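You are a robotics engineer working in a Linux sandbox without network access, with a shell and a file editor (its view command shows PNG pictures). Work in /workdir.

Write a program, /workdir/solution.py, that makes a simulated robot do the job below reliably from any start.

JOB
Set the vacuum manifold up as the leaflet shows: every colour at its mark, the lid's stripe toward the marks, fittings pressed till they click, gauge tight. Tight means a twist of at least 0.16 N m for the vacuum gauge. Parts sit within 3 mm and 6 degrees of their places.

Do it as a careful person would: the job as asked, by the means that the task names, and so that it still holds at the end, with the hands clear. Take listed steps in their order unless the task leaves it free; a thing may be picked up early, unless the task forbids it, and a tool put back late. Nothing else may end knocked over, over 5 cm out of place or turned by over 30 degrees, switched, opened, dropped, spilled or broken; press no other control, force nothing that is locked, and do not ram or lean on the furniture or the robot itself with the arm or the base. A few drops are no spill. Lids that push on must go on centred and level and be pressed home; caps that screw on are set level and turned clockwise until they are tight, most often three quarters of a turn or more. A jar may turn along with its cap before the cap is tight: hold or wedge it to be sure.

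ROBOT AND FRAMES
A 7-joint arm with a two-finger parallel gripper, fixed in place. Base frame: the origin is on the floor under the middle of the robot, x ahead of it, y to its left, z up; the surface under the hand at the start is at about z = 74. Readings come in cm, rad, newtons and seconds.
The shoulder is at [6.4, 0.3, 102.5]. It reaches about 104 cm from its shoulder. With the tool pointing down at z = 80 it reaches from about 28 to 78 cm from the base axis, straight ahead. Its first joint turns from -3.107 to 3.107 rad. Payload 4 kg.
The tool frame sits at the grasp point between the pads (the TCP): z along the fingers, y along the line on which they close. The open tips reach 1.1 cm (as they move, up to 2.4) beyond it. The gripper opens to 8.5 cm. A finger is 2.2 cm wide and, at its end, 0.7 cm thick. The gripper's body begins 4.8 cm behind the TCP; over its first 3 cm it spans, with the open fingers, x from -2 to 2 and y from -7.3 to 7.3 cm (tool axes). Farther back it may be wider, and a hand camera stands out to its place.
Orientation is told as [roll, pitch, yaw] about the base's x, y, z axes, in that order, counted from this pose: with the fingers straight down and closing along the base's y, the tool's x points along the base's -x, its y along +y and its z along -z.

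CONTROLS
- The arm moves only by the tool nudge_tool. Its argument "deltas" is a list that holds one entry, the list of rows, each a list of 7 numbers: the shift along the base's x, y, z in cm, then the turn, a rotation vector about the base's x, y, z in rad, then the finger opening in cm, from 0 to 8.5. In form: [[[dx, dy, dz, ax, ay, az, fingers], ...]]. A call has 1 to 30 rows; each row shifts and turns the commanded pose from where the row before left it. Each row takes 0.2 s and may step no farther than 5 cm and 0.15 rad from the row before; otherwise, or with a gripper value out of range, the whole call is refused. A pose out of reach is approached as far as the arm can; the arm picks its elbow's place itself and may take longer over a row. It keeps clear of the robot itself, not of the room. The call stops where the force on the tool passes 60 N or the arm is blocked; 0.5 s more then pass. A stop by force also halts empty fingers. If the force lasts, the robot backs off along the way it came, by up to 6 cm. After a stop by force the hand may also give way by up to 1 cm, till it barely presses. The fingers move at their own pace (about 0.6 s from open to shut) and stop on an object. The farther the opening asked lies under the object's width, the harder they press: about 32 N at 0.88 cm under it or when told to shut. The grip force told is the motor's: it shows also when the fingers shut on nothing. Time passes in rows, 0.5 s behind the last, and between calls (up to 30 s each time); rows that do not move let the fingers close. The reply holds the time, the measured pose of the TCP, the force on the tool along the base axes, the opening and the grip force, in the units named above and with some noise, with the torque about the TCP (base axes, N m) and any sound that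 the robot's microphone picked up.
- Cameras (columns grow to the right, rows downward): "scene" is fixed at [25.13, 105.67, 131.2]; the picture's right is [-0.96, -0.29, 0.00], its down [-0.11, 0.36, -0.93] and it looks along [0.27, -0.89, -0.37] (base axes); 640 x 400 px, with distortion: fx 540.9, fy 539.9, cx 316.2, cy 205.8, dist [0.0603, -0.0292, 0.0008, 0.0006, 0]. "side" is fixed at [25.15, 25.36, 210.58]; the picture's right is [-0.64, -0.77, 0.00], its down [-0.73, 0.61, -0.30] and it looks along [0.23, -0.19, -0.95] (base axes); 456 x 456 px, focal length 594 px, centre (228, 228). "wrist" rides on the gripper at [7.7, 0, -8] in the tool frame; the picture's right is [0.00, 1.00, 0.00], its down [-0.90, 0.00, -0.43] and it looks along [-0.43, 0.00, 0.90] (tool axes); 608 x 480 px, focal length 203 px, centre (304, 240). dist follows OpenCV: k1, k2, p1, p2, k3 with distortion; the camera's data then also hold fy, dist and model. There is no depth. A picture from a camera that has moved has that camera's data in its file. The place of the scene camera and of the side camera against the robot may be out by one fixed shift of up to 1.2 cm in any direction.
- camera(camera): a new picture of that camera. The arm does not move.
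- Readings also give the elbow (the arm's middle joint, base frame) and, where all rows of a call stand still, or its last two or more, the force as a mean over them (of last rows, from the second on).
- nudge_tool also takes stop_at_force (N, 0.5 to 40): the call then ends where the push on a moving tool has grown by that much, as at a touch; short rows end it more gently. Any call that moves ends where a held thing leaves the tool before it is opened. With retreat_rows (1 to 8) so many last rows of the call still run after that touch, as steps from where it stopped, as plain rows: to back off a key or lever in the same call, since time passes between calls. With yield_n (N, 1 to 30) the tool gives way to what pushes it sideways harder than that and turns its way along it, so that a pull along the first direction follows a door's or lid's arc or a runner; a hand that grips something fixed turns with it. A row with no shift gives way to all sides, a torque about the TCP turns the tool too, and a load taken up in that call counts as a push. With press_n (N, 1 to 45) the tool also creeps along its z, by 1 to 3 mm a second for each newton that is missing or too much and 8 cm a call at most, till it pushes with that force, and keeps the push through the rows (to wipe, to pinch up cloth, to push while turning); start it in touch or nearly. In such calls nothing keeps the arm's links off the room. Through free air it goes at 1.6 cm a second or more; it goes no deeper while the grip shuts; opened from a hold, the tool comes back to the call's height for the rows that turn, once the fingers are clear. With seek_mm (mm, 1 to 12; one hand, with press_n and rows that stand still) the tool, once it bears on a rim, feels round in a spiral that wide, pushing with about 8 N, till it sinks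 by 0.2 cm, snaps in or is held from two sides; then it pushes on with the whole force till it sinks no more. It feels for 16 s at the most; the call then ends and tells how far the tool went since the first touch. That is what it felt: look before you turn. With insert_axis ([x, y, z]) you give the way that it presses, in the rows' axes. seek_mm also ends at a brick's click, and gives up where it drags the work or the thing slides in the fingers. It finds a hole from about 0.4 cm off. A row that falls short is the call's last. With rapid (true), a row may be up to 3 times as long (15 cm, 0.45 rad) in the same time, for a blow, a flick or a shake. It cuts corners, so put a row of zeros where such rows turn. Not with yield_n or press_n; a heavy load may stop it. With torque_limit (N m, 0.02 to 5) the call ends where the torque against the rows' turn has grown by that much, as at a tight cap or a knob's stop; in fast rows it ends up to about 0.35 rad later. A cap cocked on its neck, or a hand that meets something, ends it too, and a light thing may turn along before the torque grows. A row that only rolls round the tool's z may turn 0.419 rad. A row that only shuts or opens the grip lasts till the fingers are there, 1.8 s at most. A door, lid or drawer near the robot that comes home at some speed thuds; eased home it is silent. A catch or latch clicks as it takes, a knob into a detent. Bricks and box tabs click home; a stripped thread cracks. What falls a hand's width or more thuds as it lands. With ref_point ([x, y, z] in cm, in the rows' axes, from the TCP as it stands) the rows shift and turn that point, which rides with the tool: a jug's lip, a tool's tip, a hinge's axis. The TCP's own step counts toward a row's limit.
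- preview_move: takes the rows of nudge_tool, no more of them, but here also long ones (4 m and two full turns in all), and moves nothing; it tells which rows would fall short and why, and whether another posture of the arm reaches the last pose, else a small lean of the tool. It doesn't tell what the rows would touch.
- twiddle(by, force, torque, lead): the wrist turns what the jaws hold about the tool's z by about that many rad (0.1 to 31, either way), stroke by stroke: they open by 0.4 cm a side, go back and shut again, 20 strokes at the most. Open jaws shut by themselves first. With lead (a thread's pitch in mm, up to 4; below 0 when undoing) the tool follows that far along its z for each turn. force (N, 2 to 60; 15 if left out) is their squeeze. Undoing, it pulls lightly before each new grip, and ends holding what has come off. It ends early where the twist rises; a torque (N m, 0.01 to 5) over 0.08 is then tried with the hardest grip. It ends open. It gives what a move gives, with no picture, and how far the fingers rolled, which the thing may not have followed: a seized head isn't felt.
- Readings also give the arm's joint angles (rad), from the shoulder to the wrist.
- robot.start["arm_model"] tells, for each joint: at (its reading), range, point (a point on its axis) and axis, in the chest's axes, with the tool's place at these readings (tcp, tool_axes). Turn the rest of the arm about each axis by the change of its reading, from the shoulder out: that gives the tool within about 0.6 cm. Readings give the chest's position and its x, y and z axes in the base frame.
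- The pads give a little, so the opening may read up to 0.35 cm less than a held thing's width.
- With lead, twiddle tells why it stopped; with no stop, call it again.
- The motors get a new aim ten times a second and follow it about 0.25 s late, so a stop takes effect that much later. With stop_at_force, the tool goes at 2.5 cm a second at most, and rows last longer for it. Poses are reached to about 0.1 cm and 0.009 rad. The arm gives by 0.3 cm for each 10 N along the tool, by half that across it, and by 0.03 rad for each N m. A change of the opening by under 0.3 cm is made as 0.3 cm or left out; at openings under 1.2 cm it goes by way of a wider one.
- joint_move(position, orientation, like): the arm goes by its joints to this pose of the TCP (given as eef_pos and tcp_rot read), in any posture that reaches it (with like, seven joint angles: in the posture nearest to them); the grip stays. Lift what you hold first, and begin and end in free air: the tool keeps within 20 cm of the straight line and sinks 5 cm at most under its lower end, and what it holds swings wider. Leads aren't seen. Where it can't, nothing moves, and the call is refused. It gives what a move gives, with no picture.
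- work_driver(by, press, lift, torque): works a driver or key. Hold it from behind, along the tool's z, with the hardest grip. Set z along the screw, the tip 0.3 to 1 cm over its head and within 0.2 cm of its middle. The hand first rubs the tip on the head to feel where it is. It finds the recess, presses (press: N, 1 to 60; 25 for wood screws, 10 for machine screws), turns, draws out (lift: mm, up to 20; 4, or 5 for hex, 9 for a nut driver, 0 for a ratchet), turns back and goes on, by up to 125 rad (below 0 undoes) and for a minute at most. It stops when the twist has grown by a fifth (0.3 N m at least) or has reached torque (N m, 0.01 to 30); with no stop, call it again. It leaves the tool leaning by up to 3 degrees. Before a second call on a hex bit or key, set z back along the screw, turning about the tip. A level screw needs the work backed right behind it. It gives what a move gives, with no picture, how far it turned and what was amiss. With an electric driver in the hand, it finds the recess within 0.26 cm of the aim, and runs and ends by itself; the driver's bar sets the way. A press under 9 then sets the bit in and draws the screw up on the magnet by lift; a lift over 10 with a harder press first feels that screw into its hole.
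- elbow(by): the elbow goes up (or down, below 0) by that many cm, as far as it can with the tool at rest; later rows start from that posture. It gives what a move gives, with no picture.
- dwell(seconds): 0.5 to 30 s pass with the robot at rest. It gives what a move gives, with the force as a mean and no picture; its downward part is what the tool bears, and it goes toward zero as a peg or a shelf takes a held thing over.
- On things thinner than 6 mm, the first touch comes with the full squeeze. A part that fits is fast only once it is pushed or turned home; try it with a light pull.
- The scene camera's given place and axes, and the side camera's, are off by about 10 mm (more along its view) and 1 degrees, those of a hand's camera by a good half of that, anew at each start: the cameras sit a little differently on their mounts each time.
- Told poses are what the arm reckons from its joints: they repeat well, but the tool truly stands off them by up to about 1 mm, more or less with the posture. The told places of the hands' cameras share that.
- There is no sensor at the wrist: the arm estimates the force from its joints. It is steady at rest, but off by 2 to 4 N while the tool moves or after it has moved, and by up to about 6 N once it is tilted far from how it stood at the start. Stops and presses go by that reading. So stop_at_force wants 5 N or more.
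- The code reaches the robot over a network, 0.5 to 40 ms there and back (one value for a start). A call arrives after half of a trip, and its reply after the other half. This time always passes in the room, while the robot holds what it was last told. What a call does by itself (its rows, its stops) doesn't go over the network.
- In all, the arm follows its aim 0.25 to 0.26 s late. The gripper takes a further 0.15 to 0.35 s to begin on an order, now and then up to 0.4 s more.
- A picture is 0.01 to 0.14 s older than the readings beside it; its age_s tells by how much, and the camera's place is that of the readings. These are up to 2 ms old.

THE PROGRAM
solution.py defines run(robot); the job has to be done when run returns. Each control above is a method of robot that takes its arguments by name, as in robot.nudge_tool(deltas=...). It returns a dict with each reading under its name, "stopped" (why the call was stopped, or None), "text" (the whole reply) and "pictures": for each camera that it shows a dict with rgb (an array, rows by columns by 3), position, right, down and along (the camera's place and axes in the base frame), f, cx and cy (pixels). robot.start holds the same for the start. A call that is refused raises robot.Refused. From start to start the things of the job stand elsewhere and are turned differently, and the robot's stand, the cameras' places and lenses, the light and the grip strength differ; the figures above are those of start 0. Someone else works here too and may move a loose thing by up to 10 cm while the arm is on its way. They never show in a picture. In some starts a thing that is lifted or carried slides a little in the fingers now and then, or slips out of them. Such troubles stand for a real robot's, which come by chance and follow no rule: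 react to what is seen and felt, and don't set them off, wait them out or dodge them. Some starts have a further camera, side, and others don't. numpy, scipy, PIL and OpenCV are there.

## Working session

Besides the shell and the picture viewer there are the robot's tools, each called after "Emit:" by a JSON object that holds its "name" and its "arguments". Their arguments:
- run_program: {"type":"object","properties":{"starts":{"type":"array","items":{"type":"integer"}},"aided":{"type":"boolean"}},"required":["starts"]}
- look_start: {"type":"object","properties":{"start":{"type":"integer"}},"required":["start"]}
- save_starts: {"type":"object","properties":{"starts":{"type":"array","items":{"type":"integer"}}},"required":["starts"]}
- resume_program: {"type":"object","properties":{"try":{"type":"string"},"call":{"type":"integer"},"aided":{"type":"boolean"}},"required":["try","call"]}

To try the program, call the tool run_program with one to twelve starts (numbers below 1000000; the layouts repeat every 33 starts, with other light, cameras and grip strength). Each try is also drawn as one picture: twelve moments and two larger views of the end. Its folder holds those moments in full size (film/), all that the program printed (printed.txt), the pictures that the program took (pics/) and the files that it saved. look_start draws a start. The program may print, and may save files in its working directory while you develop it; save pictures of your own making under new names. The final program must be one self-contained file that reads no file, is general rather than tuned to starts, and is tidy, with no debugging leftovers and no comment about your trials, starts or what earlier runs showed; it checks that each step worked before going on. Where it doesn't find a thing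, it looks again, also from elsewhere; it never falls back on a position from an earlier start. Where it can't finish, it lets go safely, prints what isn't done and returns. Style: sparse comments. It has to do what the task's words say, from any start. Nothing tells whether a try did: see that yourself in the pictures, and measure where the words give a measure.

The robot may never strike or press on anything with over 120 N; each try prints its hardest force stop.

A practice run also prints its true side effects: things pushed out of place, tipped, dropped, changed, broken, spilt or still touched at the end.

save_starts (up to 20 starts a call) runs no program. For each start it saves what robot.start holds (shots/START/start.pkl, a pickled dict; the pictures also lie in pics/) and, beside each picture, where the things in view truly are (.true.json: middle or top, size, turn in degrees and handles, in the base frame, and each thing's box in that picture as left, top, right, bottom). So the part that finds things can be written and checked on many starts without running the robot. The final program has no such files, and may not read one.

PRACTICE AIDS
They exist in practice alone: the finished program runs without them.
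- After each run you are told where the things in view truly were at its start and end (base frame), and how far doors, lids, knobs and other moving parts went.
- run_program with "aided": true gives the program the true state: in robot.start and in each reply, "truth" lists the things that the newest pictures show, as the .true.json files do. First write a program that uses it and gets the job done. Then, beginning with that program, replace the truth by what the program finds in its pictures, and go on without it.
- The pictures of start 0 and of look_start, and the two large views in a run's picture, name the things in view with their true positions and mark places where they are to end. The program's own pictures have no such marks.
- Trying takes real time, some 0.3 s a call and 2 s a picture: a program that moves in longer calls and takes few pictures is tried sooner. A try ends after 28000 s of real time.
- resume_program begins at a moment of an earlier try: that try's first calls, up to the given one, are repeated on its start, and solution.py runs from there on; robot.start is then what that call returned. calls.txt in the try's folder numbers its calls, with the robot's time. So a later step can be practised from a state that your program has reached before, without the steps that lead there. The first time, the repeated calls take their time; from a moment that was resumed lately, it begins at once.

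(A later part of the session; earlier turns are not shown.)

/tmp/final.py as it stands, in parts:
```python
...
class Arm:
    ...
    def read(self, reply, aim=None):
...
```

```bash
cd /workdir; sed -n 2060,2608p /tmp/final.py
```

```text
class Job(Hand):
    """The leaflet's steps."""

    def sight(self, seat, view):
        """Refines the place of a seat from a picture taken just over it. Tells whether it is still about there."""
        scene, there, seat.seen = self.scene, True, Pose()
        chain = [t for t in (scene.parts_tray, scene.tank, scene.rack, scene.lid) if seat.parent.rides_on(t)]
        for thing in chain:
            riders = [t for t in scene.things if t.keys and t.rides_on(thing)] * (thing is scene.lid)
            model = thing.dressed(riders) if thing is scene.lid else thing.model
            blockers = scene.blockers(thing, self.held, scene.tank, *riders) + self.load()
            result = fit_flat(model, thing.pose, [view], shift=0.12, rise=0.09, spin=0.01, reaches=(6, 4, 2.5, 1.5), blockers=blockers)
            if result.count > 40 and result.score < 1.3 * thing.sure:
                wider = fit_flat(model, thing.pose, [view], shift=0.6, spin=0.04, reaches=(16, 10, 6, 4, 2.5, 1.5), blockers=blockers)
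                result = wider if wider.score > 1.3 * result.score else result
            if result.count > (20 if result.score > 0.55 else 40):
                there = result.score > thing.sure
                found = result.pose + -result.x[2] * Z
                if there and np.hypot(*result.x[:2]) > 0.3:
                    scene.place(thing, found)
                elif there and thing is chain[-1]:
                    seat.seen = seat.parent.pose.inv() * found * thing.pose.inv() * seat.parent.pose
        return there

    def hover(self, seat, gap):
        """Sets the held thing upright just over its seat, by pictures of both."""
        arm = self.arm
        for _ in range(3):
            view = self.look()
            self.check_hold(view)
            if not self.sight(seat, view):
                self.rise(arm.aim.p[2] + 3)
                self.check_tank()
                self.carry(seat.target())
                view = self.look()
                if not self.sight(seat, view):
                    raise Setback("its place is not to be seen")
            now = arm.pose * self.hold
            if len(seat.yaws) < 3:
                want = min(seat.target().poses, key=lambda pose: abs(wrap(pose.yaw - now.yaw)))
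            else:
                want = Pose(seat.pose.p, align(now.R[:, 2], Z) @ now.R)
            want += (seat.depth + gap) * Z
            error = now.twist_to(want)
            self.move(arm.exact(want * self.hold.inv()), step=0.5, swing=0.05, stop_at_force=12)
            if np.linalg.norm(error[:2]) < 0.2 and np.linalg.norm(error[3:]) < 0.04:
                break
        self.move(arm.exact(want * self.hold.inv()), step=0.5)

    def offset(self, seat):
        """The held thing's distance beside its seat, and its height over it."""
        off = (self.arm.pose * self.hold).p - seat.pose.p
        return np.hypot(*off[:2]), off[2]

    def push(self, force, rows=2, **options):
        """Presses straight down, giving way to the side load that the last press built up."""
        arm = self.arm
        aside = 0.015 * (arm.force - self.idle) * (1, 1, 0) * (arm.force[2] - self.idle[2] > 6)
        if arm.send([arm.aim + aside] * rows, press_n=float(force), insert_axis=[0, 0, -1], **options):
            arm.aim = arm.pose + -(arm.force - self.idle) * (0.015, 0.015, 0.06)

    def tap(self, seat, over):
        """Brings the held thing straight down from a tool pose till it touches. Tells where its tip came to rest, counted from the seat."""
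        arm = self.arm
        if np.linalg.norm(over.p - arm.pose.p) > 0.12:
            self.move(arm.exact(arm.pose + max(0.3, over.p[2] - arm.pose.p[2]) * Z), arm.exact(over), step=0.4)
            self.move(arm.exact(over))
        arm.move(arm.aim + -(self.offset(seat)[1] + 0.45) * Z, step=0.12, stop_at_force=5)
        return (arm.pose * self.hold).p - seat.pose.p

    def probe(self, seat):
        """Taps round the expected place of a narrow hole till the held thing's tip drops in. Tells whether it has."""
        start = self.arm.pose
        port, tip = Port(unit((start(self.lens.mount.p) - seat.pose.p) * (1, 1, 0))), (start * self.hold).p - seat.pose.p
        goal = tip
        for _ in range(30):
            goal = port.next_tap(self.tap(seat, start + (goal - tip) * (1, 1, 0)))
            if goal is None:
                return True
        return False

    def lower(self, seat, attempt):
        """Lowers the held thing into a wide opening, and feels for it if it bears on the rim. Tells whether it is in."""
        arm, deep = self.arm, seat.depth > 2
        arm.move(arm.aim + -(0.45 + min(seat.depth + 0.05, 1.6)) * Z, step=0.2 if deep else 0.15, stop_at_force=6)
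        if self.offset(seat)[1] > seat.depth - 0.35 or deep and arm.stopped:
            self.push(6, seek_mm=(2 if self.held.keys else 3) + 0.5 * attempt)
        aside, height = self.offset(seat)
        if height > max(seat.depth - 0.35, 0.2) or aside > (0.9 if seat.parent is self.scene.parts_tray else 0.45):
            return False
        if deep and height > 0.3:
            arm.move(arm.aim + -(height - 0.4) * Z, step=0.4, stop_at_force=8)
            arm.move(arm.aim + -(self.offset(seat)[1] + 0.3) * Z, step=0.15, stop_at_force=6)
        return self.offset(seat)[1] < max(0.6, seat.spare + 0.1)

    def insert(self, seat, pressing):
        """Works the held thing into its seat, and if asked presses it till it clicks."""
        arm, narrow = self.arm, seat.depth == LUER
        for attempt in range(3 if narrow else 4):
            self.hover(seat, 0.45)
            self.idle = arm.force
            if (self.probe(seat) if narrow else self.lower(seat, attempt)) and (not pressing or self.press(seat, PRESSES[:2 + attempt])):
                return
            self.move(arm.aim + (seat.depth + 0.8 - self.offset(seat)[1]) * Z, step=0.4, stop_at_force=20)
        raise Setback("it does not go in")

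    def bring(self, thing, views, seat):
        """Sets a thing into a seat, if there is a grip for that. A plug or column held from above is pressed home at once."""
        scene = self.scene
        choice = self.choose(thing, thing.grips(), seat.target())
        if not choice:
            return False
        self.take(thing, views, *choice)
        thing.was_done = False
        if thing is scene.lid:
            self.check_tank()
        if isinstance(thing, Pair):
            self.see_held_wing()
        self.carry(seat.target())
        self.insert(seat, seat.depth == LUER and thing not in scene.stopcocks and (self.hold.R[2, 2] < -0.95 or self.grip.by_rim))
        if thing is scene.lid:
            self.press(seat, (12,))
        fast = seat.depth == LUER and self.arm.clicked and thing not in scene.stopcocks
        self.let_go()
        if seat.spare:
            thing.pose += (seat.pose.p[2] - thing.pose.p[2]) * Z
        if fast:
            self.settle(thing)
        return True

    def holes(self, thing, shunned=None):
        """Free holes of the tray in which a column can stand: the narrow ones first, and of these the roomiest."""
        tray = self.scene.parts_tray
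        loose = self.scene.obstacles(thing, tray)
        seats = [Seat(tray, (x, y, 1.4), top - 1.4, spare=1.3) for x, _, top in BARS[1:] for y in BAR_HOLES if tray.pose]
        loose.floor, space = -99, {}
        for seat in seats:
            space[seat] = loose.gap(seat.pose(np.outer(np.arange(seat.depth, 8), Z)), 5)
            if shunned:
                space[seat] *= min(1, np.linalg.norm(seat.pose.p - shunned.centre) / 16) ** 2
        return sorted((s for s in seats if space[s] > 1.6), key=lambda s: (s.point[0], 0.02 * np.linalg.norm(s.pose.p[:2]) - space[s]))[:5]

    def goals(self, thing):
        """Where a thing goes next: a lying column is first stood up in the tray, to be taken from above."""
        return self.holes(thing) if thing in self.scene.columns and not thing.upright else [thing.seat]

    def bare_spots(self, thing):
        """Points of the table that are well in reach, those with most room for a thing first."""
        scene = self.scene
        solids, size = scene.solids(thing), max(thing.length / 2, 2) if thing.keys else 10
        spots = scene.ground.bare[(scene.ground.bare[:, :2] % 2 == 0).all(1)]
        spots = spots[np.abs(np.linalg.norm(spots[:, :2], axis=1) - 52) < 16]
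        space = np.min([solid.distance(spots + 0.5 * Z) for solid in solids] + [scene.ground.margin(spots) - 1], 0).clip(max=size + 5)
        return spots[np.argsort(-space + 0.03 * np.linalg.norm(spots - thing.centre, axis=1))]

    def rests(self, thing):
        """Poses in which a thing can lie on a bare part of the table."""
        others, poses = Obstacles(self.scene.solids(thing), 0), []
        for spot in self.bare_spots(thing)[:1 if thing.keys else 12]:
            for yaw in deg(np.arange(0, 360, 15)):
                if thing.keys:
                    side = heading(thing.pose.R[2]) if not thing.upright else 0
                    pose = Pose(spot + (thing.radius + 0.1) * Z, turn(Z * yaw) @ turn(-Y * PI / 2) @ turn(-Z * side)) * Pose(-np.array(thing.pivot))
                else:
                    pose = flat(spot, yaw)
                points = pose(thing.hull())
                if others.gap(points) > 1.2 and self.scene.ground.margin(points).min() > 1:
                    poses.append(pose)
        return poses

    def shift(self, thing, views):
        """Lays a thing where it can be taken well, if there is a grip for that."""
        before, poses = thing.pose, []
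        for pose in self.rests(thing) if self.takes(thing, thing.spare_grips()) else ():
            thing.pose = pose
            goals = [seat.target() for seat in self.goals(thing)[:1] if seat.ready]
            for grip, _ in self.takes(thing, sorted(thing.grips(), key=lambda g: g.cost)[:24])[:4]:
                if reachable(pose * grip.pose) and all(self.puts(thing, grip.pose, grip.width, goal) for goal in goals):
                    poses.append(pose)
                    break
        thing.pose = before
        choice = self.choose(thing, thing.spare_grips(), Target(poses))
        if not choice:
            return False
        self.take(thing, views, *choice)
        self.set_down(self.carry(Target(poses)))
        return True

    def set_down(self, end):
        arm = self.arm
        self.check_grip()
        self.idle = arm.force
        if arm.move(arm.exact(end + 1 * Z), step=0.5, stop_at_force=7):
            arm.move(arm.exact(end + -0.1 * Z), step=0.2, stop_at_force=6)
        if arm.pose.p[2] > end.p[2] + 0.6:
            self.push(6, seek_mm=3)
            arm.move(Pose(np.r_[arm.pose.p[:2], end.p[2]], arm.aim.R), step=0.3, stop_at_force=6)
        self.let_go()

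    def reach_from_above(self, thing, views):
        """Sets the open fingers round a seated thing along its axis; at a stopcock, with the camera over the wing."""
        facing = thing.pose.yaw if thing in self.scene.stopcocks else heading(thing.centre - SHOULDER)
        thing.pose, grips = thing.plumb(thing.pose), thing.top_grips()
        for grip in grips:
            grip.pose = thing.pose.inv() * eased(thing.pose * grip.pose)
            grip.cost += 10 * abs(wrap((thing.pose * grip.pose).yaw - facing))
        for grip, opening in self.takes(thing, grips):
            tool = thing.pose * grip.pose
            for way, _ in plans(self.arm.q, self.arm.aim, tool + 3.5 * Z, self.clearance(opening), [tool]):
                self.reach(thing, views, grip, opening, way)
                return grip
        raise Setback("no grip from above")

    def tighten(self):
        """Screws the held gauge in. Tells whether it has become tight."""
        arm = self.arm
        for _ in range(6):
            arm.read(self.robot.twiddle(by=12.0, force=15, torque=0.22, lead=1.0))
            if "torque asked" in arm.reply["text"]:
                return True
        return False

    def press(self, seat, forces=PRESSES):
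        """Presses the held thing ever harder till it clicks, then eases off. Tells whether it clicked."""
        start = self.offset(seat)[1]
        for force in forces:
            if not self.arm.clicked and self.offset(seat)[1] > start - 0.7:
                self.push(force, 7)
        self.push(max(self.idle[2], 0) + 3, 8)
        return self.arm.clicked

    def wing_error(self, pose):
        """The turn that would make a stopcock's wing point toward the marks."""
        return wrap(self.scene.tank.pose.yaw - PI / 2 - pose.yaw)

    def rolls(self, *angles):
        """Tool poses for turning the hand about its axis by one angle after another, if the wrist can do that."""
        totals = np.cumsum((0,) + angles)
        poses = [self.arm.aim * flat((0, 0, 0), -a) for a, b in zip(totals, totals[1:]) for a in np.linspace(a, b, 4)[1:]]
        return poses if track(self.arm.q, poses) is not None else None

    def see_wing(self, thing):
        """Takes a stopcock's pose from a picture of it between the open fingers, and sets these evenly round its head. Tells how far the wing is from the camera's side."""
        arm, floor = self.arm, thing.seat.pose.p[2]
        result = match_wing(thing, self.look(), np.r_[thing.pose.p[:2], floor + 0.08])
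        if result.score < 0.6:
            raise Setback("it is not between the fingers")
        thing.pose = result.pose
        shift = np.r_[thing.pose.p[:2], floor + thing.lows[0] + 0.15] - arm.pose(Z * finger_tip(thing.width))
        self.move(arm.exact(arm.pose + np.clip(shift, -0.3, 0.3)), step=0.3)
        return wrap(thing.pose.yaw - arm.pose.yaw)

    def see_held_wing(self):
        """Learns where the wing points of a stopcock that hangs from the held column."""
        now = self.arm.pose * self.hold * Pair.below
        result = match_wing(self.held.stopcock, self.look(), now.p)
        if result.score < 0.5:
            raise Setback("its wing is not to be seen")
        self.hold = self.hold * flat((0, 0, 0), result.pose.yaw - now.yaw)

    def grip_flats(self, thing, grip):
        """Grips the stopcock between the open fingers by two flats of its head, so that the wrist can turn its wing toward the marks."""
        arm = self.arm
        for _ in range(3):
            aside = self.see_wing(thing)
            if abs(aside) < 0.6:
                break
            self.move(*next(filter(None, (self.rolls(aside - a * np.sign(aside)) for a in (0, FACET / 2, 2 * PI))), [arm.aim]))
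        else:
            raise Setback("its wing is not to be seen")
        yaw, error = thing.pose.yaw, self.wing_error(thing.pose)
        flats = sorted(aside + FACET * np.arange(-3.5, 4), key=lambda roll: abs(roll - 0.9 * aside))
        first = next((roll for roll in flats if self.rolls(roll, error + 0.05 * np.sign(error))), 0)
        self.move(*self.rolls(first))
        if abs(first) > 0.15 and abs(self.see_wing(thing)) > abs(aside):
            thing.pose = flat(thing.pose.p, yaw)
        self.move(*self.rolls((thing.pose.yaw - arm.pose.yaw) % FACET - FACET / 2) or [arm.aim])
        self.shut(thing, grip)

    def turn_wing(self, thing):
        """Turns the held stopcock's wing toward the marks, and sees that it has followed."""
        arm = self.arm
        for _ in range(3):
            error = self.wing_error(arm.pose * self.hold)
            if abs(error) < (0.08 if thing.was_done else 0.012):
                break
            self.move(*self.rolls(error) or [arm.aim])
        now = arm.pose * self.hold
        if abs(self.wing_error(now)) > (0.08 if thing.was_done else 0.04):
            raise Setback("its wing cannot be turned")
        if abs(wrap(now.yaw - arm.pose.yaw)) < 0.6 and self.slid is not thing:
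            seen = match_wing(thing, self.look(), now.p)
            if seen.score > 0.8 and abs(self.wing_error(seen.pose)) > FACET / 3:
                self.slid = thing
                self.let_go()
                raise Setback("its wing has not followed")

    def fasten(self, thing, views):
        """Takes a seated thing from above, and screws it tight or turns it right and presses it home."""
        grip = self.reach_from_above(thing, views)
        if thing in self.scene.stopcocks:
            self.grip_flats(thing, grip)
            self.turn_wing(thing)
        else:
            self.shut(thing, grip)
        self.idle = self.arm.force
        fast = self.tighten() if thing is self.scene.gauge else self.press(thing.seat)
        self.let_go()
        if not (fast or thing.was_done):
            raise Setback("it does not go home")
        self.settle(thing)

    def settle(self, thing):
        """Notes that a thing is in its place for good."""
        thing.seat.seen = Pose()
        if thing is self.scene.rack and np.cos(thing.pose.yaw - self.scene.tank.pose.yaw) < 0:
            thing.pose = thing.pose * flat((0, 0, 0), PI)
        if thing is self.scene.lid:
            thing.pose = thing.seat.pose
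        if thing.seat.depth == LUER:
            thing.pose = flat(thing.seat.pose.p - 0.05 * Z, thing.pose.yaw)
        thing.done = True

    def fish(self, stopcock):
        """Looks for a stopcock that has sunk into a wide hole of the tray, and presses its column into it as a handle. Tells whether it is there."""
        scene, tray, seat = self.scene, self.scene.parts_tray, stopcock.seat
        views = [self.look_down(tray.pose((x, y, 4)), 16, 8) for x, y in ((9, -4), (12, 4))]
        frame = scene.refit(tray, views).pose
        holes = [frame * Pose((x, y, 1.4)) for x, _, _ in BARS[1:] for y in BAR_HOLES]
        fits = [fit_flat(stopcock.head, hole, views, shift=0.2, rise=0.05, spin=1e-4, blockers=scene.blockers(tray), play=0.3) for hole in holes]
        best = max(fits, key=merit)
        if merit(best) < 0.55:
            return False
        column = next(t for t in scene.columns if t.seat.parent is stopcock)
        # the wing holds the head off the middle of the hole
        tray.pose, stopcock.pose = frame, flat(best.pose.p, heading(-best.x[:2]))
        stopcock.seat, stopcock.done = Seat(tray, frame.inv()(best.pose.p), 0), True
        fast = self.work([column])
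        stopcock.seat, stopcock.done = seat, False
        if not fast:
            stopcock.pose = None
            raise Setback("it cannot be got out of the hole")
        scene.join(stopcock, column)
        return True

    def advance(self, thing):
        """Looks at a thing and does what it needs next."""
        scene, seat = self.scene, thing.seat
        last = [t for t in scene.stopcocks if not t.done] == [thing] and scene.plug.done
        if last and not thing.pose and scene.parts_tray.pose and self.fish(thing):
            return
        views = self.find(thing)
        if not seat.holds(thing, thing.pose):
            if not (any(self.bring(thing, views, goal) for goal in self.goals(thing)) or self.shift(thing, views) or self.make_room(thing)):
                raise Setback("no grip")
        elif thing.keys and thing not in scene.tubes:
            self.fasten(thing, views)
        else:
            self.settle(thing)

    def hindrances(self, thing):
        """The fewest loose things that stand in the way of taking a thing."""
        loose = [t for t in self.scene.things if t.keys and t.pose and not t.done and t is not thing]
        alone = {t: Obstacles(t.solids(t.pose), -99) for t in loose if np.linalg.norm(t.centre - thing.centre) < 18}
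        options = []
        for grip, _ in self.takes(thing, thing.spare_grips(), loose):
            tools = [thing.pose * grip.pose + h * Z for h in (0, 1.5, 3.5)]
            if reachable(tools[0]):
                options.append([t for t in alone if min(alone[t].hand_gap(tool, min(grip.width + 0.4, OPEN), 0.3) for tool in tools) < 0.25])
        options.sort(key=len)
        return list(dict.fromkeys(t for option in options for t in option))

    def slide(self, thing, way, wanted):
        """How far a thing has to slide one way, with what lies before it, till a wanted one can be gripped; and the poses of them all then."""
        scene = self.scene
        lying, fixed = scene.lying, scene.obstacles(*scene.lying)
        poses = {t: t.pose for t in lying}
        moving, allowed = [thing], {t: min(0, fixed.gap(t.body + 0.2 * Z)) - 0.25 for t in lying}
        try:
            for distance in np.arange(1.0, 18):
                for t in moving:
                    t.pose += way
                    if fixed.gap(t.body + 0.2 * Z) < allowed[t] or scene.ground.margin(t.body).min() < 3:
                        return None
                    moving += [u for u in lying if u not in moving and Obstacles(t.solids(t.pose), -99).gap(u.body) < 0.5]
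                for t in set(moving) & set(wanted):
                    others = scene.obstacles(t)
                    if any(others.hand_gap(t.pose * g.pose + 0.4 * Z, g.width + 1) > 0.4 and reachable(t.pose * g.pose) for g in wanted[t]):
                        return distance + 0.7, {t: t.pose for t in moving}
        finally:
            for t in lying:
                t.pose = poses[t]

    def strokes(self, thing, way, distance):
        """Straight strokes of the fingertips that push a thing one way, each with its cost."""
        scene, middle = self.scene, thing.body.mean(0)
        fixed, everything, alone = scene.obstacles(*scene.lying), scene.obstacles(), Obstacles(thing.solids(thing.pose), -99)
        floors = [floor for floor in (TABLE, TABLE + TRAY_TOP) if floor < middle[2]]
        for spin, aside, floor in product(range(4), (0, -0.45, 0.45, -0.9, 0.9, -1.15, 1.15), floors):
            point = middle + aside * np.cross(Z, way)
            for R in leanings(max(point - 3 * way, point + distance * way, key=np.linalg.norm), heading(way) + spin * PI / 2):
                tool = Pose(point - finger_tip(FORK) * R[:, 2], R)
                tool += (floor + 0.2 - tool(hand_points(FORK)[0])[:, 2].min()) * Z
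                back = next((s for s in np.arange(0, 7, 0.3) if alone.hand_gap(tool + -s * way, FORK) > 0.5), 0)
                start, end = tool + -back * way, tool + (distance + 0.6 - back) * way
                if back > 1 and reachable(start) and reachable(end):
                    gaps = [everything.hand_gap(start + h * Z, FORK, 0.5) for h in (0, 1.5, 3.5)] + [fixed.hand_gap(pose, FORK, 0.5) for pose in sample([start, end], 1.0)]
                    if min(gaps) > self.margin:
                        yield 0.2 * distance + abs(aside) + 2 * between(R[:, 2], -Z) + 0.3 * (spin % 2) + 3 * max(0, 0.38 - min(gaps)) + floor - TABLE, start, end

    def shoves(self, things):
        """The pushes that free one of the things, the best first."""
        wanted, options = {}, []
        for thing in (t for t in things if t in self.scene.lying):
            grips = sorted(rough_grips(thing), key=lambda g: g.cost)
            wanted[thing] = [g for g in grips if g.width <= 4][:54] + [g for g in grips if 4 < g.width < OPEN - 1][:10]
        for thing, angle in product(wanted, np.arange(16) * PI / 8 + (self.scene.parts_tray.pose or Pose()).yaw):
            distance, after = self.slide(thing, level(angle), wanted) or (0, None)
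            if after:
                options += [(cost + 0.5 * len(after), start, end, after) for cost, start, end in self.strokes(thing, level(angle), distance)]
        return [option[1:] for option in sorted(options, key=lambda o: o[0]) if not self.shunned(option[1])]

    def shove(self, things):
        """Pushes things along with the fingertips to where one of them can be gripped."""
        arm = self.arm
        for start, end, after in self.shoves(things)[:30]:
            for way, _ in plans(arm.q, arm.aim, start + 3.5 * Z, self.clearance(FORK), [start, end, end + 3.5 * Z]):
                self.failed.append(start)
                self.set_fingers(FORK)
                self.travel(way)
                self.move(arm.exact(start + 1.2 * Z), step=1.2)
                self.move(arm.exact(start), step=0.3, stop_at_force=8)
                arm.move(arm.exact(end), step=0.5, stop_at_force=10)
                self.move(arm.aim + 0.4 * unit(start.p - end.p), step=0.4)
                self.move(arm.aim + 4 * Z, step=1.5)
                for thing, pose in after.items():
                    thing.pose = pose + (arm.pose.p - end.p) * (1, 1, 0)
                return True
        return False

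    def make_room(self, thing):
        """Moves a loose thing out of the way of another, or else pushes them to where there is room."""
        queue = self.hindrances(thing)
        for other in queue:
            standing = other in self.scene.columns and other.upright
            if standing or self.takes(other, other.spare_grips()):
                views = self.find(other)
                if any(self.bring(other, views, hole) for hole in self.holes(other, thing)) if standing else self.shift(other, views):
                    return True
            queue += [t for t in self.hindrances(other) if t not in queue and t is not thing]
        return self.shove([thing] + queue)

    def easiest(self, things):
        known = sorted((t for t in things if t.pose), key=lambda t: (not t.seat.holds(t, t.pose), not t.upright))
        tests = (lambda t: t.upright or self.takes(t, t.grips()), lambda t: self.takes(t, t.spare_grips()))
        return next((t for test in tests for t in known if test(t)), (known + things)[0])

    def reopen(self):
        """The fittings that may have come loose with a pop; they are to be checked and pressed again."""
        mounted = [t for t in self.scene.things if t.done and t.seat.depth == LUER]
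        topmost = [t for t in mounted if all(other.seat.parent is not t for other in mounted)]
        for thing in topmost:
            thing.done, thing.was_done = False, True
        self.arm.popped = False
        return topmost

    def work(self, things):
        """Installs the things of one step, the easiest first. Tells whether all are in."""
        trouble = Counter()
        while True:
            if self.arm.popped:
                things += [t for t in self.reopen() if t not in things]
                trouble.update(dict.fromkeys(things, 0.5))
            todo = [t for t in things if not t.done and t.seat.ready and trouble[t] < TRIES]
            if not todo:
                return all(t.done for t in things)
            least = min(trouble[t] for t in todo)
            thing = self.easiest([t for t in todo if trouble[t] < least + 1])
            self.margin = MARGIN * max(0, 1 - trouble[thing] // 1 / 3)
            trouble[thing] += 0.2
            try:
                self.advance(thing)
            except self.troubles as setback:
                trouble[thing] += 2 if not thing.pose else 1
                self.recover()

    def put_back(self):
        """Returns the held thing to where it was taken."""
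        arm = self.arm
        home = self.held.pose * self.hold.inv()
        if np.linalg.norm((home.p - arm.pose.p)[:2]) > 1:
            self.rise(arm.aim.p[2] + 3)
            home = self.carry(Target([self.held.pose], self.lifted))
        self.set_down(home)

    def put_aside(self):
        """Sets the held thing down on a bare part of the table, leaning as it did when it was taken."""
        thing = self.held
        self.rise(self.arm.aim.p[2] + 3)
        fingers = (thing.pose * self.hold.inv())(hand_points(round(self.width + 1, 1))[0])
        footed = thing.pose + -np.r_[thing.centre[:2], min(thing.body[:, 2].min(), fingers[:, 2].min() - 0.1)]
        self.set_down(self.carry(Target([flat(spot, yaw) * footed for spot in self.bare_spots(thing)[:30:10] for yaw in deg(np.arange(0, 360, 30))])))

    def put_here(self):
        """Lowers the held thing till it touches, and lets it go."""
        arm = self.arm
        lowest = (arm.pose * self.hold)(self.held.hull())[:, 2].min()
        arm.move(arm.pose + (TABLE - lowest) * Z, step=0.4, stop_at_force=6)
        self.let_go()

    def recover(self):
        """Frees the hand after a setback."""
        arm = self.arm
        for put in (self.put_back, self.put_aside, self.put_here):
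            if self.holding():
                with suppress(*self.troubles):
                    put()
        if self.held:
            self.held.pose = self.held.last = None
        self.held, self.hold = None, None
        arm.stay(1, grip=max(arm.grip, arm.opening + 0.6))
        with suppress(*self.troubles):
            self.rise(min(arm.pose.p[2] + 7, 100))

    def begin(self):
        """Finds the things. Tells whether that worked."""
        for strict in (True, True, False, False):
            try:
                self.survey(strict)
                return True
            except self.troubles:
                self.recover()
        return False

    def end(self):
        with suppress(*self.troubles):
            self.rest()
        left = [thing.name for step in self.scene.steps for thing in step if not thing.done]
        print("Not done: " + ", ".join(left) if left else "The manifold is set up.")


def run(robot):
    job = Job(robot)
    if job.begin():
        for things in job.scene.steps:
            if not job.work(things):
                break
    job.end()
```

```bash
cd /workdir/dev; cat z_dbg.py | head -60; cat > /tmp/unused.py <<'E'
import ast,sys,re,builtins,collections
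src=open(sys.argv[1]).read(); t=ast.parse(src)
words=collections.Counter(re.findall(r'[A-Za-z_]\w*',src))
for n in ast.walk(t):
    if isinstance(n,(ast.FunctionDef,ast.ClassDef)) and words[n.name]<2 and not n.name.startswith('__'): print('unused def',n.name,n.lineno)
    if isinstance(n,(ast.Import,ast.ImportFrom)):
        for a in n.names:
            if words[a.asname or a.name]<2: print('unused import',a.name)
    if isinstance(n,ast.FunctionDef):
        st=collections.Counter(); ld=collections.Counter()
        for m in ast.walk(n):
            if isinstance(m,ast.Name): (st if isinstance(m.ctx,ast.Store) else ld)[m.id]+=1
            if isinstance(m,ast.ExceptHandler) and m.name: st[m.name]+=1
        for a in n.args.args: st[a.arg]+=1
        for k in st:
            if not ld[k] and k not in('_','self'): print('unused local',k,n.name,n.lineno)
loads={m.id for m in ast.walk(t) if isinstance(m,ast.Name) and isinstance(m.ctx,ast.Load)}
stores={m.id for m in ast.walk(t) if isinstance(m,ast.Name) and isinstance(m.ctx,ast.Store)}|{n.name for n in ast.walk(t) if isinstance(n,(ast.FunctionDef,ast.ClassDef))}|{a.arg for a in ast.walk(t) if isinstance(a,ast.arg)}|{(a.asname or a.name) for a in ast.walk(t) if isinstance(a,ast.alias)}
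print('undefined',loads-stores-set(dir(builtins)))
print('never loaded',{m.id for n in t.body if isinstance(n,ast.Assign) for m in ast.walk(n) if isinstance(m,ast.Name) and isinstance(m.ctx,ast.Store)}-loads)
al={m.attr for m in ast.walk(t) if isinstance(m,ast.Attribute) and isinstance(m.ctx,ast.Load)}
print('attr never loaded',{m.attr for m in ast.walk(t) if isinstance(m,ast.Attribute) and isinstance(m.ctx,ast.Store)}-al)
print('longest',max(map(len,src.splitlines())), sum(len(l)>160 for l in src.splitlines()))
E
python3 /tmp/unused.py /tmp/final.py; grep -n 'open(\|print(\|truth\|pickle\|import' /tmp/final.py
```

```text
import pickle, time, os, traceback
np.set_printoptions(precision=2, suppress=True, linewidth=250)
_T0 = time.time(); _S = dict(calls=0, clock=0, views=[])
def log(*a):
    with open("log.txt", "a") as f: print("%4d %5.0f" % (_S["calls"], _S["clock"]), *[np.array(x).round(2) if isinstance(x, tuple) else x for x in a], file=f)
class Spy:
    def __init__(s, robot): s.r = robot; s.start = robot.start; s.Refused = robot.Refused
    def __getattr__(s, name):
        def call(**kw):
            _S["calls"] += 1; r = getattr(s.r, name)(**kw); _S["clock"] = r.get("clock", _S["clock"])
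            if name == "camera": _S["truth"] = r.get("truth")
            with open("replies.txt", "a") as f: print(_S["calls"], name, {k: v for k, v in kw.items() if k != "deltas"}, len(kw.get("deltas", [[]])[0]), r["text"].replace("\n", " | "), file=f)
            return r
        return call
def state(job):
    P = lambda p: None if p is None else (p.p, p.R)
    g = job.scene.ground
    return dict(calls=_S["calls"], truth=_S.get("truth"), mount=P(job.lens.mount), table=job.lens.table, burnt=job.lens.burnt, things={t.name: (P(t.pose), 0, t.done) for t in job.scene.things},
                held=job.held and job.held.name, hold=P(job.hold), opening=job.arm.opening, q=job.arm.q, aim=P(job.arm.aim), rounds=job.rounds,
                offset=job.lens.last)
def restore(job, d, ground=None):
    P = lambda p: None if p is None else Pose(*p)
    job.lens.mount, job.lens.table, job.rounds = P(d["mount"]), d["table"], d["rounds"]; job.lens.burnt = d.get("burnt", False)
    for t in job.scene.things:
        p, _, t.done = d["things"].get(t.name, (None, 0, False)); t.pose = P(p)
    if ground: job.scene.ground = Ground.__new__(Ground); job.scene.ground.__dict__ = ground
    job.arm.aim = P(d["aim"]); job.arm.grip = min(d["opening"], 8.5)
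_look = Hand.look
def look(self):
    v = _look(self); _S["views"].append(state(self)); pickle.dump(_S["views"], open("views.pkl", "wb")); log("  look", len(_S["views"]) - 1); return v
Hand.look = look
def mark(job, name):
    if not job.lens.offsets: return
    pickle.dump((state(job), job.scene.ground.__dict__), open("state_%d.pkl" % _S["calls"], "wb")); log("MARK", name, "real %.0f" % (time.time() - _T0))
def begin(robot, resume=None):
    job = Job(Spy(robot))
    if resume:
        d, g = pickle.load(open(resume, "rb")); restore(job, d, g); _S["calls"] = d["calls"]
    return job

KNOWN={'clock','eef_pos','tcp_rot','force','torque','opening','gripper_force','joint angles','elbow',"joints allow a turn about the tool's z of",'chest position','chest axes','text','pictures','mean force','truth'}
unused def run 2602
unused local r opaque 864
unused local thing lift_height 1915
unused local setback work 2527
undefined set()
never loaded set()
attr never loaded set()
longest 172 9
2:import re
3:from collections import Counter
4:from contextlib import suppress
5:from copy import copy
6:from functools import lru_cache, reduce
7:from itertools import combinations, islice, product
9:import cv2
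10:import numpy as np
11:from scipy.optimize import least_squares
12:from scipy.spatial import ConvexHull
13:from scipy.spatial.transform import Rotation
2518:    def reopen(self):
2532:                things += [t for t in self.reopen() if t not in things]
2599:        print("Not done: " + ", ".join(left) if left else "The manifold is set up.")
```

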